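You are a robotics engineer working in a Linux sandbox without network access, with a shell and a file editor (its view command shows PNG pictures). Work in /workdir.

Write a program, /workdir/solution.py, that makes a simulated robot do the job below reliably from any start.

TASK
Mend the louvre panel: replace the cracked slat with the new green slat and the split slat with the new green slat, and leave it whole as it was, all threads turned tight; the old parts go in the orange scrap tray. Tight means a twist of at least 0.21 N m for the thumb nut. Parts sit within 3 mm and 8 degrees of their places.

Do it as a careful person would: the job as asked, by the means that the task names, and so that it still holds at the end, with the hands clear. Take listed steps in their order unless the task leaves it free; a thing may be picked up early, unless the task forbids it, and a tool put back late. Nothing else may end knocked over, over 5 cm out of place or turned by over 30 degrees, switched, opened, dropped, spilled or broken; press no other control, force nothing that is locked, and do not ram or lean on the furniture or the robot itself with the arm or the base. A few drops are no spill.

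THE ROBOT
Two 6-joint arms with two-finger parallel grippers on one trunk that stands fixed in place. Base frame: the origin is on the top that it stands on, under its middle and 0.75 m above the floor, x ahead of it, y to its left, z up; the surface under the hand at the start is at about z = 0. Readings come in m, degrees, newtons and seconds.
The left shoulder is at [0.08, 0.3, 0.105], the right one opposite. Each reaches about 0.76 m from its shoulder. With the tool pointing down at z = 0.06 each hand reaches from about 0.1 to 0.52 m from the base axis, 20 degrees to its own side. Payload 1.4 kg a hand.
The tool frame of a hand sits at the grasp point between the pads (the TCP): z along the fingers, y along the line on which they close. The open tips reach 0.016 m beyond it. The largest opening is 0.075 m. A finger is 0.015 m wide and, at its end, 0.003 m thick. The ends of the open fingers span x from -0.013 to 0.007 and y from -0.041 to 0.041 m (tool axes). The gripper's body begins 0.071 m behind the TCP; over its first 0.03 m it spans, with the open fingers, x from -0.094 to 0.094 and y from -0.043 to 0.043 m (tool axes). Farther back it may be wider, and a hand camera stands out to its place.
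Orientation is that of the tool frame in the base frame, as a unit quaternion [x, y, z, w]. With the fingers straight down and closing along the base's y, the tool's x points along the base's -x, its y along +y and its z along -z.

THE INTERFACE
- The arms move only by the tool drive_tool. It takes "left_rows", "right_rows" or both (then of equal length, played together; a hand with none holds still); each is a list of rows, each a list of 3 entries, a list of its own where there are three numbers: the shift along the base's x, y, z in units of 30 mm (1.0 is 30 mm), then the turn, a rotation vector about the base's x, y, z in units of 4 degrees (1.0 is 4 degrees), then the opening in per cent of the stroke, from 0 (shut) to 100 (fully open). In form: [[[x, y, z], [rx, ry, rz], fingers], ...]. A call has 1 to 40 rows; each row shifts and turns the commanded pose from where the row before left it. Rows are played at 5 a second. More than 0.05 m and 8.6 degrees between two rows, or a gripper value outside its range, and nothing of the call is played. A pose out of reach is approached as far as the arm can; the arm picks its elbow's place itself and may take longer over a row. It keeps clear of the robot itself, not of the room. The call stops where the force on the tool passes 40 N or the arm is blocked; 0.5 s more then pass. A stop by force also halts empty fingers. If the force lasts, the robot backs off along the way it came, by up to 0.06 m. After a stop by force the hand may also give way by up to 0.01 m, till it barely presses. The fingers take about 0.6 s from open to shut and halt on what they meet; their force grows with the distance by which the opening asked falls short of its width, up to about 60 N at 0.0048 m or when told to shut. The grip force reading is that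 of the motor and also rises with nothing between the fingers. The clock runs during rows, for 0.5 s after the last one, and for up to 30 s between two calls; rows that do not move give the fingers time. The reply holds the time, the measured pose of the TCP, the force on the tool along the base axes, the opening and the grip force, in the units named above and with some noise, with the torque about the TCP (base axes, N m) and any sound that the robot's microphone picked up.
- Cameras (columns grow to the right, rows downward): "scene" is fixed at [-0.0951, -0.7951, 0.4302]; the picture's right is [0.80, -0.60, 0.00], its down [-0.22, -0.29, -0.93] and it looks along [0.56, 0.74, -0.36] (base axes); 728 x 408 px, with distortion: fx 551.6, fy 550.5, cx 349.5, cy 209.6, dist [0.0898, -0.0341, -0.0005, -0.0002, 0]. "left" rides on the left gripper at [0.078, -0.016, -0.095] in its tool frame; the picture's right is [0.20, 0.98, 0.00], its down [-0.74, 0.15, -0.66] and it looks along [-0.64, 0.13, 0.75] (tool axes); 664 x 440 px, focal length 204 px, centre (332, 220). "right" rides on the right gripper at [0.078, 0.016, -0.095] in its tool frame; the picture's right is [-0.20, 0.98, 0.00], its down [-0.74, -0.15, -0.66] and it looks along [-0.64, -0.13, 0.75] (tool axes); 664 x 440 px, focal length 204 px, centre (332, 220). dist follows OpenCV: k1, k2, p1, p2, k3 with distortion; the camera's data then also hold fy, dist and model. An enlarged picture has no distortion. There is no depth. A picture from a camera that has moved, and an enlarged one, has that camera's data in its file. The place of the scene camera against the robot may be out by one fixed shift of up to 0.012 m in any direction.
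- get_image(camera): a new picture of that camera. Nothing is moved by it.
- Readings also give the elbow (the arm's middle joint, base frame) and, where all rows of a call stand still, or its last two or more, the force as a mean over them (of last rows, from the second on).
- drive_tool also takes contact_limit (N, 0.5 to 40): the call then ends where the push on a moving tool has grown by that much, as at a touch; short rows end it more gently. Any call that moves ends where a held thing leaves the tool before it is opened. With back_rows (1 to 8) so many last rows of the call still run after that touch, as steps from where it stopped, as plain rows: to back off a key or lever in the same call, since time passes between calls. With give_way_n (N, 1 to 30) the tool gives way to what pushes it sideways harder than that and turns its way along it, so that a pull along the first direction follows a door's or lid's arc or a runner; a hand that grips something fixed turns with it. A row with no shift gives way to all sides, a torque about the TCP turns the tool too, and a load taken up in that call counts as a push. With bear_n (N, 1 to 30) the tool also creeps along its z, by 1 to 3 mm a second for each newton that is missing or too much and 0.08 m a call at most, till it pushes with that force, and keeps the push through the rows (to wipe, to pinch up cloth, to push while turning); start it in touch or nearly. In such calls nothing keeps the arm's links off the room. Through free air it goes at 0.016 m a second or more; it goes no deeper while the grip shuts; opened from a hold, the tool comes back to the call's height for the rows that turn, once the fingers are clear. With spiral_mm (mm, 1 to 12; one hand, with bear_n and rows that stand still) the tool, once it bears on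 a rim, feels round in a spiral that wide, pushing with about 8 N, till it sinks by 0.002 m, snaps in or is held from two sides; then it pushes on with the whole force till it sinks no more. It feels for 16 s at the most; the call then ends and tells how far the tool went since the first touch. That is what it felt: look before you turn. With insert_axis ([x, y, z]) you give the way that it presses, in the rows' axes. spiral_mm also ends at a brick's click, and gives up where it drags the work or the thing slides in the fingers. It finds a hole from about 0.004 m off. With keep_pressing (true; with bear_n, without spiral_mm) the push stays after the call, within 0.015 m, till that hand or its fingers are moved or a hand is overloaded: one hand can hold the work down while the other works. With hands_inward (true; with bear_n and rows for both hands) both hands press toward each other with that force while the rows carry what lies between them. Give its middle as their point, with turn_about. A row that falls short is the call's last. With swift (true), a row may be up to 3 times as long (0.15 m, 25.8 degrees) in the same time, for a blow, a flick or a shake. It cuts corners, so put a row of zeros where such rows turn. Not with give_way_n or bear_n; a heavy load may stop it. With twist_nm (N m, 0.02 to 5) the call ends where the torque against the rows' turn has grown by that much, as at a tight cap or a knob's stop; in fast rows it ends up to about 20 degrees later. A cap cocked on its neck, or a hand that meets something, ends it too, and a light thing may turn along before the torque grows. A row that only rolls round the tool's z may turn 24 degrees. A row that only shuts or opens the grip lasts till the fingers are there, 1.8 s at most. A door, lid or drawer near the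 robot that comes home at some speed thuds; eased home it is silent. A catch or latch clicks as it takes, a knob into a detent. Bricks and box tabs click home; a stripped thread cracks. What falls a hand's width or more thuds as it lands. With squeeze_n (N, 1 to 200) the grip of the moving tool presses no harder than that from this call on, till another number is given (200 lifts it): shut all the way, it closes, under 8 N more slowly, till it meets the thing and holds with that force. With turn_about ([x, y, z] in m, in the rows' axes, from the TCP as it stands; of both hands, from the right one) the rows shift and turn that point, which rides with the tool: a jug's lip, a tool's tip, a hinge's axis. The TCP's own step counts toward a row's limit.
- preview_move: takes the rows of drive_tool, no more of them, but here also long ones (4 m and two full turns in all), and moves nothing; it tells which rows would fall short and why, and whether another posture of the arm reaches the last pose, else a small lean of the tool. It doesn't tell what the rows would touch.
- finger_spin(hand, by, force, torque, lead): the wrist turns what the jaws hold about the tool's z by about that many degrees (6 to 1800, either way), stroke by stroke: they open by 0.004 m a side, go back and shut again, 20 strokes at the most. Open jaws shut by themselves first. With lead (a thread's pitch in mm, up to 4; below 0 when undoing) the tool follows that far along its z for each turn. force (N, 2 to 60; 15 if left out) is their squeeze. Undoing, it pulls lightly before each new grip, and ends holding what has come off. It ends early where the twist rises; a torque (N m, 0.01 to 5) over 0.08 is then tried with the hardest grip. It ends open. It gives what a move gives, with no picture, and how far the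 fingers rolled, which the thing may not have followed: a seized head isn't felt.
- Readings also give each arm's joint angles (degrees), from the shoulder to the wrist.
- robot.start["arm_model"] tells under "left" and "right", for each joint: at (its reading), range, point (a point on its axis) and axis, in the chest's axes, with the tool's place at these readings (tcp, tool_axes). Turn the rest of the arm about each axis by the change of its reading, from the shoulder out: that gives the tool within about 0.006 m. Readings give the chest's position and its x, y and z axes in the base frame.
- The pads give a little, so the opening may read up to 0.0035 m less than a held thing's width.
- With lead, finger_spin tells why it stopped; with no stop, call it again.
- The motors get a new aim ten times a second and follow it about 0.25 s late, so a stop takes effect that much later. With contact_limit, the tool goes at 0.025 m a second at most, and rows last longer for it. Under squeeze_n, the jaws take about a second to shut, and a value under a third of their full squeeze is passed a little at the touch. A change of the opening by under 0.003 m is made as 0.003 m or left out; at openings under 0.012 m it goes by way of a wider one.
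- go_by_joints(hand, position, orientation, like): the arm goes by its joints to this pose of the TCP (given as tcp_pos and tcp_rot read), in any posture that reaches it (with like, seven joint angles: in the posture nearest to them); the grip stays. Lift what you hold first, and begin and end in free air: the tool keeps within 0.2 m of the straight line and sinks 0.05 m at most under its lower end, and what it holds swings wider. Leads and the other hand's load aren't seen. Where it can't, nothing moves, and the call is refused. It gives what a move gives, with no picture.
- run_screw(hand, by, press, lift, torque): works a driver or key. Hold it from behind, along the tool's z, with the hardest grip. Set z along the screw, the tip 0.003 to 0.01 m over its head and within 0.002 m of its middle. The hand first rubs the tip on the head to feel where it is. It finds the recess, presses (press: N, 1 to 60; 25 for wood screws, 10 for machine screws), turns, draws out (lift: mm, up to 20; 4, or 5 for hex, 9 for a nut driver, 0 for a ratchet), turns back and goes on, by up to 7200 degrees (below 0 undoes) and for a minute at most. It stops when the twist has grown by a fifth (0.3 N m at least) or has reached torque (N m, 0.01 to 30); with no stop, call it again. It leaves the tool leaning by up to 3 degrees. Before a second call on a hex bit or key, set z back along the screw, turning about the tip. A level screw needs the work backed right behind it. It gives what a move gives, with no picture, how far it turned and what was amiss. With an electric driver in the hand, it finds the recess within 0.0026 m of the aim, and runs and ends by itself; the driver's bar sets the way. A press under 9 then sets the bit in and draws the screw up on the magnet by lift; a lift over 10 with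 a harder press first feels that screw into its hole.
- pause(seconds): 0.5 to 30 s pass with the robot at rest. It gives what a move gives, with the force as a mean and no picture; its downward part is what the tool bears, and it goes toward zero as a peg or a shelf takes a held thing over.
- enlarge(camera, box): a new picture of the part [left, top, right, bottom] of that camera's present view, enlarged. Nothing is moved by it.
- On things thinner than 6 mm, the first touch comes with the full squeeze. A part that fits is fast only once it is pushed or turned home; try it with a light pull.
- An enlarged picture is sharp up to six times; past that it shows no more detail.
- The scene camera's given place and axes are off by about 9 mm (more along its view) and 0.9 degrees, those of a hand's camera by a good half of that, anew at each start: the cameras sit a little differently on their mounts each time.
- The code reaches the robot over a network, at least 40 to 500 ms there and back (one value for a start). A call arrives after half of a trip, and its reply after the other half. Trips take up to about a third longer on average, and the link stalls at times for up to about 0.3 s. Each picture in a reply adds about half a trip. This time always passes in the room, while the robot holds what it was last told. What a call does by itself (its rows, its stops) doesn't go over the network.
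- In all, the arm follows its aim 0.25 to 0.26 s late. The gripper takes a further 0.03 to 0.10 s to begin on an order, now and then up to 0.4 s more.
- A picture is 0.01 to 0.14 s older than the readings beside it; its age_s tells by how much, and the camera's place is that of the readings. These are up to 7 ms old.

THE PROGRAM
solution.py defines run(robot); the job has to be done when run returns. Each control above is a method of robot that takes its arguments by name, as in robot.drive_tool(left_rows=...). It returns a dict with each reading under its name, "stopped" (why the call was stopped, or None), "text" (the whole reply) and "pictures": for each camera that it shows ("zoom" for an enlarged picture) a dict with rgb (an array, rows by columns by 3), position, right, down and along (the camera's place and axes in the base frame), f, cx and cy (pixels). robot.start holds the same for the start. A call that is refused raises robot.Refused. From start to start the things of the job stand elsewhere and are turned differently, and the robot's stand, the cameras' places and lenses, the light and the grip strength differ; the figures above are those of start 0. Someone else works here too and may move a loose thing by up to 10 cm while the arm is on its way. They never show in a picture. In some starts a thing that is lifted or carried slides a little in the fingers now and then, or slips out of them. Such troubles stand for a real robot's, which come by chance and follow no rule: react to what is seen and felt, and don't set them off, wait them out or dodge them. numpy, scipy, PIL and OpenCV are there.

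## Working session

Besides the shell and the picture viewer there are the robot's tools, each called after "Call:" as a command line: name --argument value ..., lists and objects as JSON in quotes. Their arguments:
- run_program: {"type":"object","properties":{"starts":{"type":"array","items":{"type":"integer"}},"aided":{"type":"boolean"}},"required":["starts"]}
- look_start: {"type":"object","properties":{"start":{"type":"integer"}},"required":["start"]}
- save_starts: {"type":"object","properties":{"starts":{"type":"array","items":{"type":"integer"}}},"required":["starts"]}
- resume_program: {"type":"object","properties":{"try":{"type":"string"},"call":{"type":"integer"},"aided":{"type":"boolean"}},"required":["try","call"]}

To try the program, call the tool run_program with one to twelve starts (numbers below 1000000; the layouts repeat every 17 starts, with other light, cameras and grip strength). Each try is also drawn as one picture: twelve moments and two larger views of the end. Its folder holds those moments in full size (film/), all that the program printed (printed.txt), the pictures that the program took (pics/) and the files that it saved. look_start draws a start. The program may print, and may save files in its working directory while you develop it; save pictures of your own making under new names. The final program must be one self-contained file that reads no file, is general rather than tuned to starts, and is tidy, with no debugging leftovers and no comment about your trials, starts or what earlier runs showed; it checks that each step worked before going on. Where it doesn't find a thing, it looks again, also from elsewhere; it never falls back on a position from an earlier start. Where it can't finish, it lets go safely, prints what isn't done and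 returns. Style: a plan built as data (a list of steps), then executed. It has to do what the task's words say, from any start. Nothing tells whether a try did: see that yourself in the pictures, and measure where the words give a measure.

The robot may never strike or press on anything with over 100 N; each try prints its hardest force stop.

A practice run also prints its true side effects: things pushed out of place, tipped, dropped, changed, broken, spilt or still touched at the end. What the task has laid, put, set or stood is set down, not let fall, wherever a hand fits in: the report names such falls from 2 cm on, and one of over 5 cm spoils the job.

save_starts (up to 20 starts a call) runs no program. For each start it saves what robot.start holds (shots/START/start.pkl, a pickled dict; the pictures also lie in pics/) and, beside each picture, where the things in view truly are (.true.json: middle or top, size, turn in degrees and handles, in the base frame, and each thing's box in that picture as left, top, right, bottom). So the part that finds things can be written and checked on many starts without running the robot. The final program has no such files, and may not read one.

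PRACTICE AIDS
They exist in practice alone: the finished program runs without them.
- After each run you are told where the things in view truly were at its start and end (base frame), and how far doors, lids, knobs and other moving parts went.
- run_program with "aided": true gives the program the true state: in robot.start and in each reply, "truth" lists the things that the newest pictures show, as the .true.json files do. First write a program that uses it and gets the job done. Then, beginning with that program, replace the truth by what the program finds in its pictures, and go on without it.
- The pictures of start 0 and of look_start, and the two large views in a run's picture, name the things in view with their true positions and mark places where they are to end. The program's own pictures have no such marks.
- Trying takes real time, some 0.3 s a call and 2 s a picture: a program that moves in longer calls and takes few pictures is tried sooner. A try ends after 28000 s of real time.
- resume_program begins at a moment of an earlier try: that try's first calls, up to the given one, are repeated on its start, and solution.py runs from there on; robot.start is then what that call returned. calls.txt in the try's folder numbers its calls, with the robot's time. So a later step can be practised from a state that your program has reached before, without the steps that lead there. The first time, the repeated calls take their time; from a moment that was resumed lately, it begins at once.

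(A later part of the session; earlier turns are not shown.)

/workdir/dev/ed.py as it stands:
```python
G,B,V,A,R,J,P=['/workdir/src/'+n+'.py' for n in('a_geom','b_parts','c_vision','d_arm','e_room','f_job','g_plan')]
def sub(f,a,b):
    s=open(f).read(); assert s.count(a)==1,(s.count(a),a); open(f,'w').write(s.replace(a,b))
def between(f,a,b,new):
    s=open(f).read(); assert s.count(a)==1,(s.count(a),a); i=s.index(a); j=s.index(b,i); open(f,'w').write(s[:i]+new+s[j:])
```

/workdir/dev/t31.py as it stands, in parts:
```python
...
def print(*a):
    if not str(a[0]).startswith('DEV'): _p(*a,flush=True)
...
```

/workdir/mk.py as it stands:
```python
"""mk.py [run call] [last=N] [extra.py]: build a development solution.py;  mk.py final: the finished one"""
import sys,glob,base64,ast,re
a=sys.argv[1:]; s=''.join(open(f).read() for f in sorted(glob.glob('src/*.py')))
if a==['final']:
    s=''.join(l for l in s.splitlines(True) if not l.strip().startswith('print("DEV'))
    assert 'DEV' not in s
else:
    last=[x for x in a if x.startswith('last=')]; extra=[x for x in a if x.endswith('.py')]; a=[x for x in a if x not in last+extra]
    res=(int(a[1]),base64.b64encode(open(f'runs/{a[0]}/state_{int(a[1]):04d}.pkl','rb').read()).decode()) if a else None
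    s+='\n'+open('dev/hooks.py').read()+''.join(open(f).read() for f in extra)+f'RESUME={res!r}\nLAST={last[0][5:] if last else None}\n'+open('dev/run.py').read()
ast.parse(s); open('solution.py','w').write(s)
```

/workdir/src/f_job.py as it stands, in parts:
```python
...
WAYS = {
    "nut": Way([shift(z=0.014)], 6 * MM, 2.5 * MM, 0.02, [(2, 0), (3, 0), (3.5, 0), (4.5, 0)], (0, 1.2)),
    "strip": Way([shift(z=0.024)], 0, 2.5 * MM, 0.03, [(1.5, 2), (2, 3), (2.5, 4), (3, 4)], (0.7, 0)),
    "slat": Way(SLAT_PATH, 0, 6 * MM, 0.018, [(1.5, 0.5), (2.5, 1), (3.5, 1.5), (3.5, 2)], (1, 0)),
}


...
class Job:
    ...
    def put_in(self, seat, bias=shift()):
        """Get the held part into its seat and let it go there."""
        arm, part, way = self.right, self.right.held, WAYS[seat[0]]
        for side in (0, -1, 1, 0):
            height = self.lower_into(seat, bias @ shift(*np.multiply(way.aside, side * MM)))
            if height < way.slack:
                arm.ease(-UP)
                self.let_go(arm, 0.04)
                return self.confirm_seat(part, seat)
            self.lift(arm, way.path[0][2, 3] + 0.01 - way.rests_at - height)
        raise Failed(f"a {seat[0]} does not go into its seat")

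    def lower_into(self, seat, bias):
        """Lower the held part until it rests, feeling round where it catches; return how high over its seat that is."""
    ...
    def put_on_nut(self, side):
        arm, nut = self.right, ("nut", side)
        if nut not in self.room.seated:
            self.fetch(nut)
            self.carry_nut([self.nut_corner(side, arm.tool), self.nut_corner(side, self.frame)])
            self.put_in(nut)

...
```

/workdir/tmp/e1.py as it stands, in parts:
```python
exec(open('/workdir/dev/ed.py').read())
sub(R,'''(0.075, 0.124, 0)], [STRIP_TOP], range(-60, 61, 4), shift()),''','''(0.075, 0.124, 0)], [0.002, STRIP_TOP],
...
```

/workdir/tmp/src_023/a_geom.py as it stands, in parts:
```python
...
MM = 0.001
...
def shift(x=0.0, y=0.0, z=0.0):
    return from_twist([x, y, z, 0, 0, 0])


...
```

```bash
cd /workdir && awk '/=== step 15/,/=== step 16/' runs/023_start37/out.txt | cut -c1-150 | sed -n '10,80p' | grep -v "seek\|fit .* 4 \["; awk '/=== step 17/,/=== step 18/' runs/023_start62/out.txt | cut -c1-150 | sed -n '10,80p' | grep -v "seek\|fit .* 4 \["; sed -n 1,58p src/b_parts.py
```

```text
DEV in hand [0.4 0.0 -1.6 | 0.00 0.03 0.00] -> [0.6 -0.2 -1.7 | -0.04 -0.01 -0.02] 0.83
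> put_in ('nut', 1) #734
   fit [736] 52 [342.5 -162.2 -0.0 | 0.50 0.07 -2.50] moved [-0.5 1.0 -0.0 | 0.50 0.08 0.19] 0.68
DEV in hand [0.6 -0.2 -1.7 | -0.04 -0.01 -0.02] -> [0.5 -0.2 -1.5 | -0.03 -0.08 -0.02] 0.54
   fit [740] 52 [342.5 -161.9 -0.2 | 0.53 0.05 -2.48] moved [-0.0 0.3 -0.2 | 0.53 0.06 0.02] 0.65
DEV seat [0.2 -0.5 11.8 | 0.17 -0.26 -0.19] [1.8 2.8 4.9] [ 0.01  0.03 -0.02]
DEV seat [0.2 -0.5 11.3 | 0.18 -0.59 -0.19] [0.  0.3 4.1] [ 0.    0.05 -0.01]
DEV seat [0.3 -0.7 11.2 | 0.10 -0.84 -0.26] [-1.1 -0.3  4.8] [ 0.02  0.04 -0.06]
DEV seat [0.5 -0.7 11.3 | -0.07 -0.68 -0.10] [0.  0.5 5.8] [-0.03  0.05 -0.02]
DEV seat [0.6 -0.7 11.2 | -0.14 -0.76 0.15] [-0.7  1.2  7. ] [ 0.04  0.08 -0.03]
   fit [758] 52 [342.8 -162.4 0.0 | 0.55 0.09 -2.58] moved [0.3 -0.5 0.0 | 0.55 0.11 -0.10] 0.74
DEV in hand [0.5 -0.2 -1.5 | -0.03 -0.08 -0.02] -> [0.5 -0.2 -1.5 | -0.02 -0.16 -0.03] 0.54
   fit [763] 52 [343.3 -163.5 -0.1 | 0.61 0.10 -2.75] moved [0.5 -1.1 -0.1 | 0.60 0.12 -0.17] 0.68
DEV seat [0.3 -1.3 11.7 | -0.15 0.16 -0.00] [-0.2 -0.6  3.2] [ 0.03  0.   -0.01]
DEV seat [0.2 -0.9 11.4 | 0.10 -0.57 -0.23] [1.2 0.8 4.5] [-0.01  0.07 -0.04]
DEV seat [0.7 -2.1 11.5 | -0.13 -0.82 -0.15] [0.3 1.1 4.3] [ 0.01  0.02 -0.02]
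DEV seat [0.8 -2.1 11.0 | -0.13 -0.82 -0.15] [1.  0.6 7.2] [0.05 0.07 0.  ]
DEV seat [0.8 -2.1 11.2 | -0.20 -1.07 -0.14] [ 0.  -0.9  4.4] [ 0.01  0.04 -0.01]
   fit [780] 52 [342.3 -161.9 0.0 | 0.55 0.13 -2.50] moved [-1.1 1.6 0.0 | 0.55 0.15 0.25] 0.78
DEV in hand [0.5 -0.2 -1.5 | -0.02 -0.16 -0.03] -> [0.6 -0.2 -1.5 | 0.01 -0.30 -0.02] 0.53
   fit [784] 52 [342.3 -161.8 -0.1 | 0.60 0.12 -2.48] moved [0.0 0.1 -0.1 | 0.60 0.13 0.01] 0.78
DEV seat [0.3 2.0 11.5 | -0.03 -0.22 0.06] [1.  0.6 5.3] [-0.03  0.08 -0.03]
DEV seat [0.3 1.9 11.3 | 0.14 -0.70 -0.17] [-0.3  0.8  4.3] [-0.03  0.01  0.03]
DEV seat [0.5 1.5 11.1 | 0.07 -0.95 -0.17] [ 1.1 -1.9  6.6] [0.01 0.02 0.  ]
DEV seat [0.8 1.2 11.1 | -0.01 -1.19 -0.16] [-1.6 -0.7  4.7] [-0.02  0.01  0.03]
DEV seat [0.9 1.1 11.0 | -0.17 -1.04 -0.08] [-0.8 -0.4  4.5] [-0.03  0.06  0.  ]
   fit [803] 52 [342.9 -163.1 0.2 | 0.51 -0.01 -2.69] moved [0.6 -1.2 0.2 | 0.51 0.00 -0.21] 0.74
DEV in hand [0.6 -0.2 -1.5 | 0.01 -0.30 -0.02] -> [0.5 -0.2 -1.4 | 0.00 -0.30 -0.02] 0.51
   fit [807] 52 [343.2 -163.3 0.0 | 0.53 0.07 -2.73] moved [0.3 -0.3 0.0 | 0.53 0.08 -0.03] 0.76
DEV seat [-0.7 0.5 5.5 | -0.02 -0.25 -0.02] [ 2.3 -0.3  4.4] [0.06 0.35 0.  ]
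DEV seat [-0.7 0.5 5.5 | -0.02 -0.25 -0.02] [ 2.3 -0.3  4.4] [0.06 0.35 0.  ]
   fit [822] 52 [343.1 -162.6 -0.2 | 0.50 0.05 -2.68] moved [-0.1 0.8 -0.2 | 0.50 0.06 0.04] 0.65
DEV confirm ('nut', 1) [0.0 -0.7 0.6 | -0.35 -0.17 0.50] 0.54
=== step 16 tighten the far nut: call 823, clock 1269, real 2790
DEV in hand [0.5 0.0 -0.2 | 0.00 0.05 0.00] -> [1.3 0.1 -2.7 | 0.01 -0.40 -0.03] 0.91
> put_in ('nut', -1) #1011
   fit [1013] 54 [343.4 -166.0 1.9 | 0.44 -0.48 -7.04] moved [-1.5 0.6 1.9 | 0.46 -0.46 -1.84] 0.85
DEV in hand [1.3 0.1 -2.7 | 0.01 -0.40 -0.03] -> [1.2 0.1 -2.6 | 0.03 -0.69 -0.03] 0.53
   fit [1018] 54 [342.8 -164.4 1.6 | 0.48 -0.49 -6.78] moved [-0.8 1.5 1.6 | 0.50 -0.46 0.26] 0.87
DEV seat [0.6 0.5 12.9 | 0.35 -0.35 -0.00] [0.8 0.3 5.5] [ 0.01  0.   -0.02]
DEV seat [0.2 0.6 12.6 | 0.45 -0.59 0.16] [0.5 0.9 5.7] [-0.01  0.03  0.05]
DEV seat [0.5 0.2 12.4 | 0.45 -0.75 0.33] [ 0.6 -0.5  5.1] [-0.04  0.05 -0.02]
DEV seat [0.6 0.2 12.4 | 0.29 -0.75 0.26] [-0.1  0.1  5.1] [0.03 0.02 0.03]
DEV seat [0.4 0.3 12.3 | 0.46 -0.91 0.33] [-1.  -0.5  5.8] [-0.03  0.03 -0.02]
   fit [1033] 54 [343.0 -166.5 1.5 | 0.40 -0.33 -7.05] moved [0.5 -2.1 1.5 | 0.42 -0.31 -0.27] 0.85
DEV in hand [1.2 0.1 -2.6 | 0.03 -0.69 -0.03] -> [1.0 0.0 -2.3 | 0.02 -0.86 -0.04] 0.51
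   fit [1037] 54 [343.3 -166.0 1.8 | 0.44 -0.45 -7.02] moved [0.3 0.5 1.8 | 0.47 -0.42 0.03] 0.84
DEV seat [0.3 -1.6 12.2 | -0.03 0.02 -0.08] [1.  1.7 4.4] [ 0.04  0.   -0.03]
DEV seat [0.5 -1.8 11.9 | 0.24 -0.38 0.09] [0.1 1.4 5.8] [ 0.03  0.05 -0.03]
DEV seat [0.0 -1.2 11.8 | 0.22 -0.22 0.09] [-1.   0.   6.4] [-0.01  0.02  0.  ]
DEV seat [0.3 -1.6 11.7 | 0.57 -0.53 0.25] [-1.4 -0.9  8.1] [0.06 0.06 0.  ]
DEV seat [0.3 -1.5 11.7 | 0.57 -0.52 0.25] [-1.1 -0.7  5.2] [0.   0.05 0.  ]
   fit [1052] 54 [342.7 -165.5 1.5 | 0.43 -0.39 -6.89] moved [-0.6 0.5 1.5 | 0.45 -0.36 0.13] 0.89
DEV in hand [1.0 0.0 -2.3 | 0.02 -0.86 -0.04] -> [1.1 0.0 -2.4 | 0.03 -1.05 -0.05] 0.54
   fit [1057] 54 [343.0 -165.0 1.8 | 0.44 -0.48 -6.84] moved [0.2 0.5 1.8 | 0.47 -0.45 0.05] 0.92
DEV seat [0.7 1.5 12.5 | 0.32 -0.29 0.07] [0.6 0.7 3.4] [-0.01  0.03 -0.03]
DEV seat [0.9 1.2 12.2 | 0.58 -0.52 0.08] [0.1 0.1 3.6] [ 0.02  0.02 -0.02]
DEV seat [1.1 1.0 12.1 | 0.51 -0.78 -0.17] [-1.5  0.1  4.5] [ 0.04  0.05 -0.01]
DEV seat [1.2 0.9 12.1 | 0.50 -0.77 -0.24] [-1.4  0.2  4.4] [-0.01  0.03  0.02]
DEV seat [1.1 0.8 12.2 | 0.57 -0.53 -0.25] [-0.5 -0.4  5.1] [ 0.04  0.04 -0.03]
   fit [1071] 54 [342.8 -165.5 1.5 | 0.39 -0.43 -6.83] moved [-0.1 -0.5 1.5 | 0.41 -0.40 0.01] 0.87
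DEV in hand [1.1 0.0 -2.4 | 0.03 -1.05 -0.05] -> [1.0 0.0 -2.2 | 0.02 -1.11 -0.05] 0.52
   fit [1075] 54 [343.0 -165.5 1.9 | 0.41 -0.50 -6.88] moved [0.2 0.0 1.9 | 0.44 -0.47 -0.05] 0.87
DEV seat [0.5 0.4 6.0 | 0.43 -0.26 0.28] [0.5 0.3 4. ] [0.01 0.3  0.  ]
DEV seat [0.5 0.4 6.0 | 0.43 -0.26 0.28] [0.5 0.3 4. ] [0.01 0.3  0.  ]
   fit [1089] 54 [343.7 -165.2 1.5 | 0.44 -0.53 -7.05] moved [0.6 0.3 1.5 | 0.47 -0.50 -0.17] 0.62
DEV confirm ('nut', -1) [0.1 -0.4 0.5 | -0.20 0.07 0.31] 0.50
=== step 18 tighten the near nut: call 1090, clock 1491, real 3586
# ---------------------------------------------------------------- the parts
# Frame axes: x along the slats, y along the strips, z up from the table, origin between the studs.

STUD_X, STUD_TOP = 0.090, 0.049
RAIL_TOP, STRIP_TOP = 0.027, 0.037
DOWEL_Y = 0.130
SLAT_Y = [0.04 * (i - 2.5) for i in range(6)]
SLAT_Z, SLAT_LEAN = 0.021, 40.0
TRAY_FLOOR, REST_Z = 0.004, 0.030


def both(a):
    return -a, a


def frame_solids():
    notches = [-0.15] + [y + side for y in SLAT_Y for side in both(0.0078)] + [0.15]
    solids = []
    for s in both(1):
        solids += [box((s * 0.0872, s * 0.105), both(0.15), (0, RAIL_TOP)),
                   box((s * 0.075, s * 0.0873), both(0.15), (0, 0.015)),
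                   box(both(0.0748), (s * 0.124, s * 0.15), (0, 0.0366)),
                   cylinder(s * STUD_X, 0, 0.003, (RAIL_TOP, STUD_TOP - MM))]
        solids += [box((s * 0.075, s * 0.0873), tooth, (0.014, RAIL_TOP)) for tooth in zip(notches[::2], notches[1::2])]
        solids += [cylinder(s * STUD_X, y, 0.0028, (RAIL_TOP, 0.0342)) for y in both(DOWEL_Y)]
    return solids


def bar(half_x, half_y, corner, z):
    """A green bar along z with its long edges taken off by the steps in corner."""
    half = [(half_x - dx, half_y - dy) for dx, dy in corner]
    half += [(-x, y) for x, y in half[::-1]]
    return prism(np.r_[half, np.negative(half)], z, GREEN, smooth=True)


def slat_solids():
    plate = bar(0.022, 0.003, [(0, 0.0018), (0.0005, 0.0005), (0.0018, 0)], both(0.073))
    tenons = [bar(0.006, 0.006, [(0, 0.0011), (0.0011, 0)], (s * 0.071, s * 0.0861)) for s in both(1)]
    return moved([plate], turn(x=SLAT_LEAN) @ turn(y=90)) + moved(tenons, turn(y=90))


def strip_solids():
    holes = [cylinder(x, 0, 0.0037, (0.009, 0.01001), HOLE) for x in (-DOWEL_Y, 0, DOWEL_Y)]
    return [box(both(0.148), both(0.0145), (0, 0.01))] + holes


def nut_solids():
    return [cylinder(0, 0, 0.014, (0.0056, 0.0134), sides=24), cylinder(0, 0, 0.0133, (0.013, 0.014), LID, sides=24),
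            cylinder(0, 0, 0.0074, (0, 0.0057), sides=16), cylinder(0, 0, 0.0034, (0.013, 0.01401), HOLE)]


def plain_nut_solids():
    return [cylinder(0, 0, 0.014, (0.0056, 0.014)), cylinder(0, 0, 0.0074, (0, 0.0057), sides=8)]


def tray_solids():
    walls = [box((s * 0.112, s * 0.115), both(0.075), (0, 0.03), ORANGE) for s in both(1)]
    walls += [box(both(0.115), (s * 0.072, s * 0.075), (0, 0.03), ORANGE) for s in both(1)]
```

```bash
cd /workdir && cat > tmp/t.py <<'E'
import glob,re,numpy as np,cv2,sys
num=lambda s:np.array([float(x) for x in re.findall(r'-?\d+\.\d*',s)])
D=[]
for d in sorted(glob.glob('/workdir/runs/023*')+glob.glob('/workdir/runs/01[5-9]*')):
    part=None; cur=None
    try: f=open(d+'/out.txt')
    except: continue
    for l in f:
        if l.startswith('> put_in'): part=eval(l[l.index('('):l.index(')')+1])
        if l.startswith('DEV seat') and part and part[0]=='nut':
            x=num(l)
            if cur is None: cur=[d[-11:],part[1],[]]; D.append(cur)
            cur[2].append(x[:3])
        elif 'fit' in l: cur=None
im=np.full((600,1200,3),255,np.uint8)
for k in (0,1):
    for g in range(-2,3):
        cv2.line(im,(600*k+300+100*g,0),(600*k+300+100*g,600),(200,200,200) if g else (0,0,0)); cv2.line(im,(0,300+100*g),(1200,300+100*g),(200,200,200) if g else (0,0,0))
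n=[0,0,0]
for r,s,X in D:
    c=0 if X[0][2]<8.6 else 1 if X[-1][2]<8.6 else 2; n[c]+=1
    x=X[0]+np.random.uniform(-.04,.04,3)
    cv2.circle(im,(int(600*(s>0)+300+100*x[0]),int(300-100*x[1])),5,[(0,160,0),(255,0,0),(0,0,255)][c],-1)
print(n); cv2.imwrite('/workdir/tmp/a.png',im)
for s in (-1,1): 
    X=np.array([X[-1] for r,t,X in D if t==s and X[-1][2]<8.6]); print(s,X.mean(0),X.std(0))
    X=np.array([X[0] for r,t,X in D if t==s and X[0][2]>8.6]); print(s,np.sort(X[:,2]))
E
python3 tmp/t.py
```

```text
[51, 5, 17]
-1 [-0.06785714 -0.275       6.46785714] [0.40712719 0.60333892 0.3789587 ]
-1 [12.1 12.2 12.2 12.2 12.2 12.5 12.6 12.6 12.7 12.8 12.9 13.4]
1 [-0.09285714  0.05357143  5.73214286] [0.44635714 0.67796025 0.60418397]
1 [10.9 10.9 11.3 11.4 11.4 11.5 11.6 11.7 11.8 14.5]
```

View /workdir/tmp/a.png

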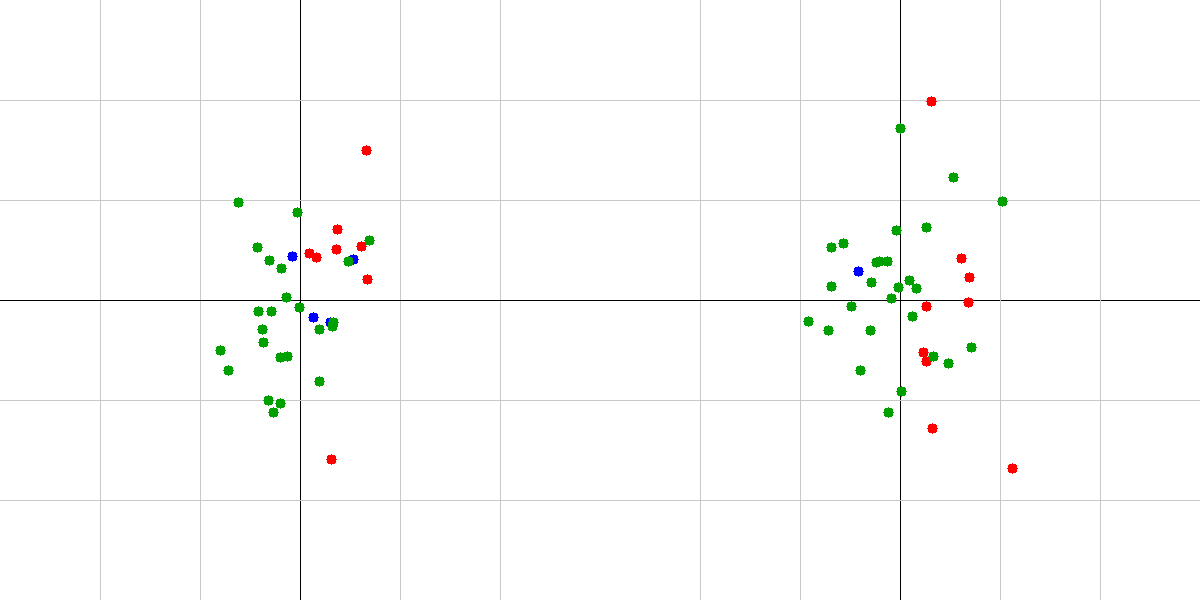

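```bash
cd /workdir && sed -e "s/part\[0\]=='nut'/part[0]=='strip'/; s/c=0 if X\[0\]\[2\]<8.6 else 1 if X\[-1\]\[2\]<8.6 else 2/c=0 if X[0][2]<4 else 1 if X[0][2]<16 else 2/" tmp/t.py > tmp/t2.py; cat >> tmp/t2.py <<'E'
for r,s,X in D:
    if X[-1][2]>2.0: print(r,s,[x[2] for x in X])
E
python3 tmp/t2.py | sed 's/np.float64//g'
```

```text
[35, 45, 11]
-1 [-0.34054054  0.47567568  1.89459459] [0.73904959 0.57394105 1.94365857]
-1 [ 8.8  9.   9.2  9.5  9.6 10.3 10.4 10.5 10.6 10.6 10.6 10.8 10.9 11.1
 12.1 12.4 13.7 13.7 22.9 22.9 23.  24.1 24.2]
1 [-0.08857143 -0.32571429  1.28571429] [0.50583534 0.38644375 2.93346629]
1 [ 9.   9.9  9.9 10.4 10.5 10.6 10.7 10.7 10.8 10.9 11.3 11.4 11.5 11.6
 11.7 12.  12.2 12.7 20.6 21.9 22.1 22.1 22.3 22.8]
017_start34 -1 [(6.8), (6.7), (6.4), (6.5), (6.5), (6.5)]
017_start35 -1 [(9.5), (5.8), (5.6), (5.7), (5.7), (5.7)]
017_start36 -1 [(12.1), (6.0), (5.7), (5.6), (5.5), (5.5)]
017_start36 -1 [(5.4), (5.2), (5.1), (5.3), (5.2), (5.2)]
017_start37 -1 [(10.6), (10.4), (10.2), (10.2), (10.2), (10.2)]
017_start37 -1 [(9.0), (5.7), (5.8), (5.8), (5.8), (5.8)]
017_start40 -1 [(13.7), (12.7), (10.9), (9.6), (9.6), (9.6)]
017_start40 -1 [(2.5), (2.4), (2.6), (2.5), (2.7), (2.7)]
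017_start40 -1 [(12.4), (12.4), (12.4), (12.3), (12.2), (12.2)]
017_start40 -1 [(10.6), (7.6), (7.6), (7.6), (7.6), (7.6)]
017_start46 1 [(10.6), (8.6), (8.5), (8.5), (8.6), (8.6)]
017_start46 1 [(10.7), (10.5), (9.7), (8.7), (8.6), (8.6)]
017_start46 1 [(12.0), (11.0), (10.0), (8.5), (8.7), (8.7)]
017_start46 1 [(11.4), (10.0), (9.2), (9.0), (8.9), (8.9)]
017_start46 1 [(11.6), (11.4), (10.6), (9.3), (8.7), (8.7)]
017_start46 1 [(10.5), (8.0), (8.0), (8.0), (8.3), (8.3)]
017_start46 1 [(9.0), (8.8), (8.8), (8.9), (8.6), (8.6)]
017_start46 1 [(10.7), (8.4), (8.6), (8.5), (8.5), (8.5)]
017_start46 1 [(10.4), (8.4), (8.2), (8.2), (8.2), (8.2)]
017_start46 1 [(10.9), (9.0), (8.9), (8.8), (8.6), (8.6)]
017_start46 1 [(12.7), (11.5), (10.9), (9.6), (8.6), (8.6)]
017_start46 1 [(12.2), (11.5), (11.0), (10.7), (9.5), (9.5)]
017_start46 1 [(10.8), (10.2), (9.1), (9.0), (9.0), (9.0)]
017_start46 1 [(22.1), (22.1), (22.0), (22.0), (22.1), (22.1)]
017_start46 1 [(11.5), (9.8), (8.4), (8.7), (8.6), (8.6)]
017_start46 1 [(11.7), (8.4), (8.5), (8.4), (8.4), (8.4)]
017_start46 1 [(22.3), (22.3), (22.2), (22.2), (22.2), (22.2)]
017_start46 1 [(8.5), (8.5), (8.5), (8.3), (8.2), (8.2)]
019_start35 1 [(21.9), (21.9), (21.8), (21.8), (21.8)]
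023_start37 -1 [(22.9), (22.8), (22.8), (22.9), (22.7)]
023_start59 1 [(22.8), (23.0), (22.9), (22.8), (8.6)]
```

View /workdir/tmp/a.png

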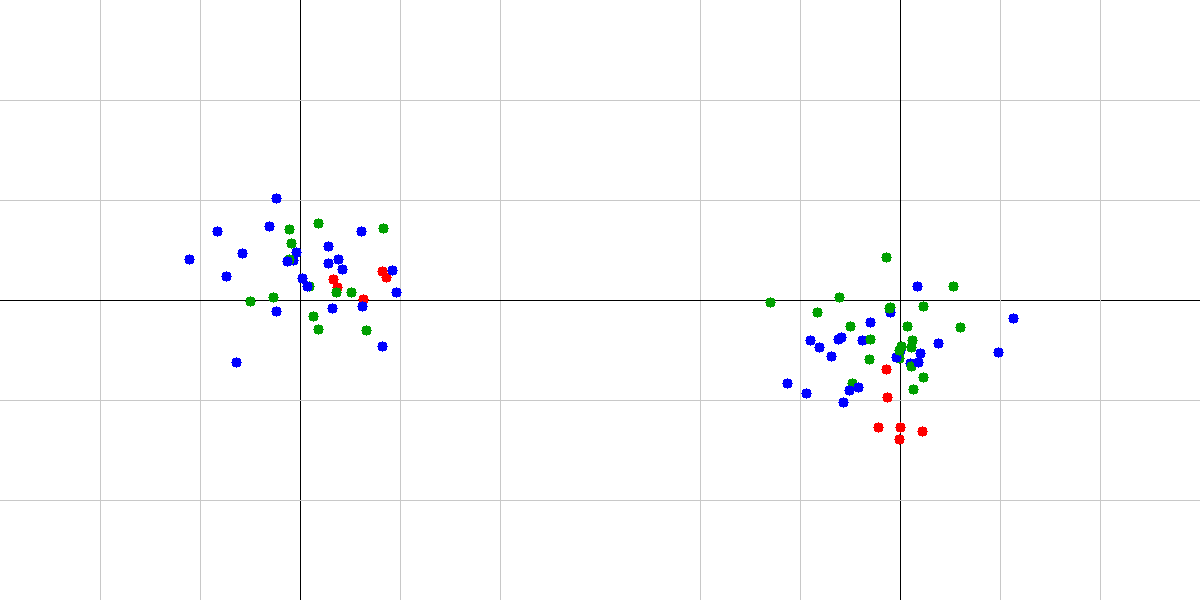

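```bash
cd /workdir && cat > tmp/e.py <<'E'
exec(open('/workdir/dev/ed.py').read())
sub(J,'''0.02, [(2, 0), (3, 0), (3.5, 0), (4.5, 0)], (0, 1.2)),''','''0.02, [(2.5, 0), (4, 0)], (0.7, 0.9)),''')
sub(J,'''(2.5, 4), (3, 4)], (0.7, 0)),''','''(2.5, 4), (3, 4)], (0.7, 0.5)),''')
sub(J,'''(3.5, 2)], (1, 0)),
}
''','''(3.5, 2)], (1, 0.5)),
}
ASIDES = [(0, 0), (-1, 0), (0, 1), (0, -1), (1, 0), (-1, -1), (-1, 1), (1, -1), (1, 1)]
''')
sub(J,'''        for side in (0, -1, 1, 0):
            height = self.lower_into(seat, bias @ shift(*np.multiply(way.aside, side * MM)))''','''        for aside in ASIDES:
            height = self.lower_into(seat, bias @ shift(*np.multiply(way.aside, aside) * MM))''')
sub(J,'self.put_in(nut)','self.put_in(nut, shift(x=-0.4 * MM))')
E
python3 tmp/e.py; for s in 20 33 34 37 41 50 62; do echo "== $s"; grep -B6 -A5 "look_for" runs/023_start$s/out.txt | cut -c1-170 | head -14; done
```

```text
== 20
  grip ('[0.0 7.3 6.1 | -50.00 -0.00 0.00]', 0.06, 0) part [332.7 73.1 7.5 | 49.99 -0.93 -2.00]
> pick_up left ('slat', 4) #331
> choose_grip left ('slat', 4) #331
  grip ('[0.0 7.3 6.1 | -50.00 -0.00 0.00]', 0.06, 0) part [332.7 73.1 7.5 | 49.99 -0.93 -2.00]
   fit [337, 339] 3 [329.1 79.3 9.0 | 46.35 0.84 -4.74] moved [-3.8 5.1 -3.7 | -3.68 0.39 -3.10] 0.08
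DEV seek [337, 339] [('0.084 0.54', '[327.8 83.0 7.5 | 32.58 -1.52 -5.87]'), ('0.000 0.00', '[332.7 73.1 7.5 | 49.99 -0.93 -2.00]')]
> look_for ('slat', 4) #339
> locate ('slat', 4) #339
   fit [343, 346, 349] 41 [343.0 -161.8 -1.9 | 0.32 0.07 -2.41] moved [0.7 0.2 -1.9 | 0.32 0.07 -0.44] 0.54
   fit [343, 346, 349] 3 [309.4 212.9 2.9 | 1.41 0.10 -3.68] moved [-1.6 0.6 2.9 | 1.41 0.15 0.15] 0.67
DEV seek [344, 347, 350] [('0.067 0.78', '[330.7 83.3 7.2 | -14.29 0.84 -6.10]'), ('0.065 0.77', '[330.7 83.3 7.2 | -14.49 0.86 -6.11]'), ('0.064 0.78', '[330.8 83.3 7.6 
  located ('slat', 4) [330.7 83.3 7.2 | 35.67 -1.84 -5.97] in frame [-22.6 244.4 7.6 | 35.37 -1.17 -3.60] []
== 33
  grip ('[-15.0 -12.7 15.1 | 40.00 -0.00 -0.00]', 0.016, 0) part [349.1 205.2 28.5 | 0.61 0.55 -1.63]
> pick_up right ('slat', 'new 1') #520
> choose_grip right ('slat', 'new 1') #520
  grip ('[-15.0 -12.7 15.1 | 40.00 -0.00 -0.00]', 0.016, 0) part [349.1 205.2 28.5 | 0.61 0.55 -1.63]
   fit [525, 528] 3 [351.3 206.4 29.9 | 0.29 0.41 -1.48] moved [2.2 1.3 1.5 | -0.31 -0.15 0.14] 0.19
DEV seek [525, 528] [('0.036 0.41', '[339.8 206.7 30.0 | 0.28 0.40 -1.43]'), ('0.035 0.41', '[339.8 206.5 30.4 | 0.33 -0.02 -1.66]'), ('0.023 0.05', '[341.9 213.2 20.8 | 
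> look_for ('slat', 'new 1') #528
   #531 drive_tool left hand out of reach, approached as far as the arm can: row 4 (row 4: joint 4 at its end (1 is at the shoulder); short by 0.013 m and 0.0 degrees)
   #532 drive_tool left hand out of reach, approached as far as the arm can: row 1 (row 1: joint 4 at its end (1 is at the shoulder); short by 0.017 m and 1.0 degrees)
   #533 drive_tool left hand out of reach, approached as far as the arm can: row 1 (row 1: joint 4 at its end (1 is at the shoulder); short by 0.012 m and 0.0 degrees)
   fit [534] 3 [348.0 176.6 -2.5 | 0.49 0.23 -1.90] moved [0.1 2.0 -2.5 | 0.49 0.24 -0.28] 0.59
> locate ('slat', 'new 1') #534
== 34
  grip ('[-15.0 -12.7 15.1 | 40.00 -0.00 -0.00]', 0.016, 0) part [313.5 150.7 29.4 | -0.34 0.42 -14.23]
> pick_up right ('slat', 'new 0') #389
> choose_grip right ('slat', 'new 0') #389
  grip ('[-15.0 -12.7 15.1 | 40.00 -0.00 -0.00]', 0.016, 0) part [313.5 150.7 29.4 | -0.34 0.42 -14.23]
   fit [394, 397] 3 [314.8 155.4 33.0 | 0.95 0.18 -14.25] moved [0.1 4.8 3.6 | 1.31 -0.07 -0.02] 0.50
DEV seek [394, 397] [('0.040 0.55', '[314.6 155.2 33.4 | 0.99 0.25 -14.19]'), ('0.039 0.85', '[313.0 155.2 34.5 | 0.71 -0.95 -14.70]'), ('0.038 0.42', '[314.7 154.7 34.6 
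> look_for ('slat', 'new 0') #397
   fit [401] 3 [320.5 181.8 0.8 | 0.19 -0.07 -14.20] moved [-1.2 0.3 0.8 | 0.20 -0.05 0.07] 0.79
> locate ('slat', 'new 0') #401
   fit [403, 406, 409] 3 [319.5 182.0 0.4 | -0.07 0.36 -14.20] moved [-1.0 -0.1 0.4 | -0.12 0.34 0.01] 0.89
   fit [403, 406, 409] 5 [319.1 366.8 0.8 | 0.17 0.47 -1.96] moved [1.2 -2.2 0.8 | 0.17 0.47 0.04] 0.59
DEV seek [404, 407, 410] [('0.108 0.73', '[312.3 151.7 29.8 | 128.78 -15.50 -8.57]'), ('0.106 0.84', '[311.8 151.8 29.2 | -50.19 5.89 -13.32]'), ('0.105 0.76', '[311.8 15
--
  grip ('[0.0 7.3 6.1 | -50.00 -0.00 0.00]', 0.06, 0) part [236.4 41.7 7.5 | 49.93 3.13 6.72]
== 37
   fit [468, 473] 3 [329.2 64.1 5.3 | 58.85 -2.55 -4.03] moved [-1.1 -0.4 0.2 | 3.14 -0.28 0.25] 0.80
DEV gripped [0.0 0.6 -1.3 | 0.05 0.05 -0.01] 0.0431
DEV tray 0.50 [309.0 384.0 0.0 | 0.00 0.00 -2.00]
> lay_down left #492
DEV set down [0.1 -0.1 -1.0 | 0.01 0.06 0.18] [0.1 0.4 4.4] [0.03 0.06 0.  ]
   fit [505] 3 [306.5 359.3 12.0 | 50.92 -0.67 -1.82] moved [-1.8 3.7 -3.6 | 0.92 0.21 -0.05] 0.23
> look_for ('slat', 1) #505
> locate ('slat', 1) #505
   fit [508, 511, 514] 3 [310.7 212.7 -0.5 | 1.54 0.11 -3.96] moved [-1.3 1.3 -0.5 | 1.54 0.16 -0.23] 0.41
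   fit [508, 511, 514] 5 [310.7 384.8 -3.9 | 1.10 0.09 -0.49] moved [1.6 0.9 -3.9 | 1.09 0.11 1.51] 0.76
DEV seek [509, 512, 515] [('0.111 0.55', '[308.4 359.7 9.8 | 13.29 -0.89 -1.96]'), ('0.110 0.56', '[308.3 359.7 9.8 | 12.37 -0.82 -1.96]'), ('0.109 0.56', '[308.6 359.7 9
  located ('slat', 1) [308.4 359.7 9.8 | 63.29 -1.71 -1.47] in frame [-52.7 520.9 11.9 | 63.50 -0.86 0.85] []
== 41
  grip ('[0.0 7.3 6.1 | -50.00 -0.00 0.00]', 0.06, 0) part [364.7 53.5 7.5 | 49.80 -5.46 -11.71]
> pick_up left ('slat', 1) #467
> choose_grip left ('slat', 1) #467
  grip ('[0.0 7.3 6.1 | -50.00 -0.00 0.00]', 0.06, 0) part [364.7 53.5 7.5 | 49.80 -5.46 -11.71]
   fit [473, 476] 3 [363.1 59.3 8.8 | 48.72 -4.39 -12.11] moved [-2.8 4.4 -3.2 | -1.19 0.68 -0.71] 0.07
DEV seek [473, 476] [('0.000 0.00', '[364.7 53.5 7.5 | 49.80 -5.46 -11.71]')]
> look_for ('slat', 1) #476
> locate ('slat', 1) #476
   fit [480, 483, 486] 41 [336.6 -167.6 -0.6 | 0.54 -0.11 -12.65] moved [3.2 2.2 -0.6 | 0.55 -0.05 -0.27] 0.72
   fit [480, 483, 486] 3 [337.8 218.3 2.6 | -0.39 0.12 1.24] moved [-1.3 -1.5 2.6 | -0.38 0.13 -0.31] 0.65
DEV seek [481, 484, 487] [('0.055 0.29', '[368.6 61.9 6.3 | -12.02 0.12 -14.95]'), ('0.055 0.30', '[368.7 61.9 6.2 | -12.09 0.15 -14.94]'), ('0.054 0.28', '[368.8 61.9 6.
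  located ('slat', 1) [368.6 61.9 6.3 | 37.70 -6.31 -13.83] in frame [-19.1 231.0 4.7 | 37.52 -2.07 -1.65] []
== 50
  grip ('[0.0 7.3 6.1 | -50.00 -0.00 0.00]', 0.06, 0) part [360.3 37.5 7.5 | 49.97 -2.12 -4.55]
> pick_up left ('slat', 4) #353
> choose_grip left ('slat', 4) #353
  grip ('[0.0 7.3 6.1 | -50.00 -0.00 0.00]', 0.06, 0) part [360.3 37.5 7.5 | 49.97 -2.12 -4.55]
   fit [359, 362] 3 [357.3 42.4 8.1 | 49.40 -1.51 -5.87] moved [-3.4 3.5 -3.2 | -0.60 -0.02 -1.39] 0.10
DEV seek [359, 362] [('0.000 0.00', '[360.3 37.5 7.5 | 49.97 -2.12 -4.55]')]
> look_for ('slat', 4) #362
> locate ('slat', 4) #362
   fit [366, 369, 372] 41 [355.1 -185.3 -0.5 | 0.25 -0.12 -4.84] moved [0.2 -0.6 -0.5 | 0.25 -0.11 0.02] 0.83
   fit [366, 369, 372] 3 [342.1 175.6 -0.0 | 0.87 0.18 -1.22] moved [-2.5 0.6 -0.0 | 0.86 0.19 0.48] 0.69
DEV seek [367, 370, 373] [('0.084 0.87', '[360.4 45.4 6.4 | -13.67 0.26 -7.85]'), ('0.084 0.87', '[360.4 45.4 6.4 | -13.57 0.24 -7.86]'), ('0.084 0.87', '[360.4 45.4 6.4 
  located ('slat', 4) [360.4 45.4 6.4 | 36.25 -3.13 -7.33] in frame [-14.2 230.3 5.9 | 36.08 -1.49 -2.68] []
== 62
  grip ('[0.0 7.3 6.1 | -50.00 -0.00 0.00]', 0.06, 0) part [380.2 54.2 7.5 | 49.95 -2.60 -5.58]
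> pick_up left ('slat', 4) #443
> choose_grip left ('slat', 4) #443
  grip ('[0.0 7.3 6.1 | -50.00 -0.00 0.00]', 0.06, 0) part [380.2 54.2 7.5 | 49.95 -2.60 -5.58]
   fit [449, 451] 3 [377.0 59.9 2.5 | 56.33 -4.69 -7.94] moved [-3.8 -0.4 -7.3 | 6.46 -2.53 -1.44] 0.55
DEV seek [449, 451] [('0.000 0.00', '[380.2 54.2 7.5 | 49.95 -2.60 -5.58]')]
> look_for ('slat', 4) #451
> locate ('slat', 4) #451
   fit [455, 458, 461] 41 [339.9 -169.5 0.4 | 0.16 0.31 -6.20] moved [0.2 -1.8 0.4 | 0.15 0.32 -0.47] 0.62
   fit [455, 458, 461] 3 [333.2 180.3 1.4 | 1.30 0.07 -3.11] moved [-1.6 -0.1 1.4 | 1.29 0.11 -0.04] 0.73
DEV seek [456, 459, 462] [('0.073 0.75', '[381.4 57.8 8.1 | 12.90 -0.95 -8.77]'), ('0.073 0.82', '[381.4 57.8 8.0 | 12.85 -0.91 -8.77]'), ('0.073 0.75', '[381.3 57.8 8.0 
  located ('slat', 4) [381.4 57.8 8.1 | 62.80 -4.79 -7.92] in frame [16.7 230.4 7.2 | 62.77 -1.68 -2.18] []
```

```bash
cd /workdir && cat dev/drops.py; python3 mk.py && timeout 500 python3 dev/dry.py 1 2>&1 | tail -5
```

```text
# practice only: open the fingers on the way, to try the recovery
_drive=Arm.drive
DROP={'rng':None,'left':None,'key':None,'count':{}}
DROP_P=0.45; DROP_SHARE=0.7
def _dropping(self,rows,**options):
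    if DROP['rng'] is None:
        st=self.robot.start; DROP['rng']=np.random.default_rng(int(abs(st['left_tcp_pos'][0])*1e4+abs(st['right_tcp_pos'][2])*1e7+abs(st['left_tcp_pos'][2])*1e9))
        DROP['on']=DROP['rng'].random()<DROP_SHARE; print('DROPS',DROP['on']); _print('drops',DROP['on'])
    rng=DROP['rng']
    if not self.held:
        if DROP['key'] and DROP['key'][0]==self.side: DROP['key']=None
    elif DROP['on']:
        if DROP['key'] is None:
            DROP['key']=(self.side,self.held); k=(DEV['step'],self.side)
            DROP['left']=rng.integers(4,{'nut':34,'strip':48,'slat':50}[self.held[0]]) if rng.random()<DROP_P and k not in DROP['count'] else 1e9
            DROP['count'][k]=1
        if len(rows)>=4 and len(rows)!=21:
            if DROP['left']<len(rows):
                n=max(1,int(DROP['left'])); DROP['left']=1e9; held,self.held=self.held,None
                _drive(self,rows[:n]+[self.row(fingers=100*(self.opening+.008)/STROKE)]*4)
                self.held=held; print('DROPPED',held,fmt(self.tool@self.in_hand),'in frame',fmt(inv(DEV['job'].frame)@self.tool@self.in_hand),'#%d'%DEV['calls'])
                self.opening=0
                if DEV.get('dry'): DEV['dry']()
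                return _drive(self,[self.row()]*2)
            DROP['left']-=len(rows)
    return _drive(self,rows,**options)
Arm.drive=_dropping
Traceback (most recent call last):
  File "/workdir/dev/dry.py", line 70, in <module>
    if len(sys.argv)>1: G['DROP'].update(rng=np.random.default_rng(int(sys.argv[1])),on=True); G['DROP_P']=.9
                        ~^^^^^^^^
KeyError: 'DROP'
```

```bash
cd /workdir && sed -i 's/DROP_P=0.45; DROP_SHARE=0.7/DROP_P=0.25; DROP_SHARE=0.6/' dev/drops.py && python3 mk.py dev/drops.py && timeout 500 python3 dev/dry.py 1 2>&1 | tail -5
```

```text
    r=_f(self,*a,**k)
  File "/workdir/solution.py", line 1570, in lay_down
    part, axes = arm.held, BODIES[arm.held[0]].axes
                                  ~~~~~~~~^^^
TypeError: 'NoneType' object is not subscriptable
```

```bash
cd /workdir && grep -n "find_tray" -A4 dev/dry.py | cut -c1-200; (timeout 500 python3 dev/dry.py 2 2>&1 | tail -3; timeout 500 python3 dev/dry.py 1 2>&1 | grep "File" | tail -5)
```

```text
47:def find_tray(self):
48-    try: real_t(self)
49-    except G['Failed']: pass
50-    self.pose['tray',0]=flat(.326,.365,-2)
51:real_t=G['Room'].find_tray; G['Room'].find_tray=find_tray
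52-real_m=G['Arm'].calibrate_mount
53-G['Arm'].calibrate_mount=lambda s:(s.look(),True)[1]
54-G['is_bare0']=G['is_bare']; G['is_bare']=lambda c:G['is_bare0'](c)|True
55-fd=G['Job'].find_damage
    part, axes = arm.held, BODIES[arm.held[0]].axes
                                  ~~~~~~~~^^^
TypeError: 'NoneType' object is not subscriptable
  File "/workdir/dev/dry.py", line 71, in <module>
  File "/workdir/solution.py", line 2088, in run
  File "/workdir/solution.py", line 1902, in scrap_slat
  File "/workdir/solution.py", line 2072, in w
  File "/workdir/solution.py", line 1570, in lay_down
```

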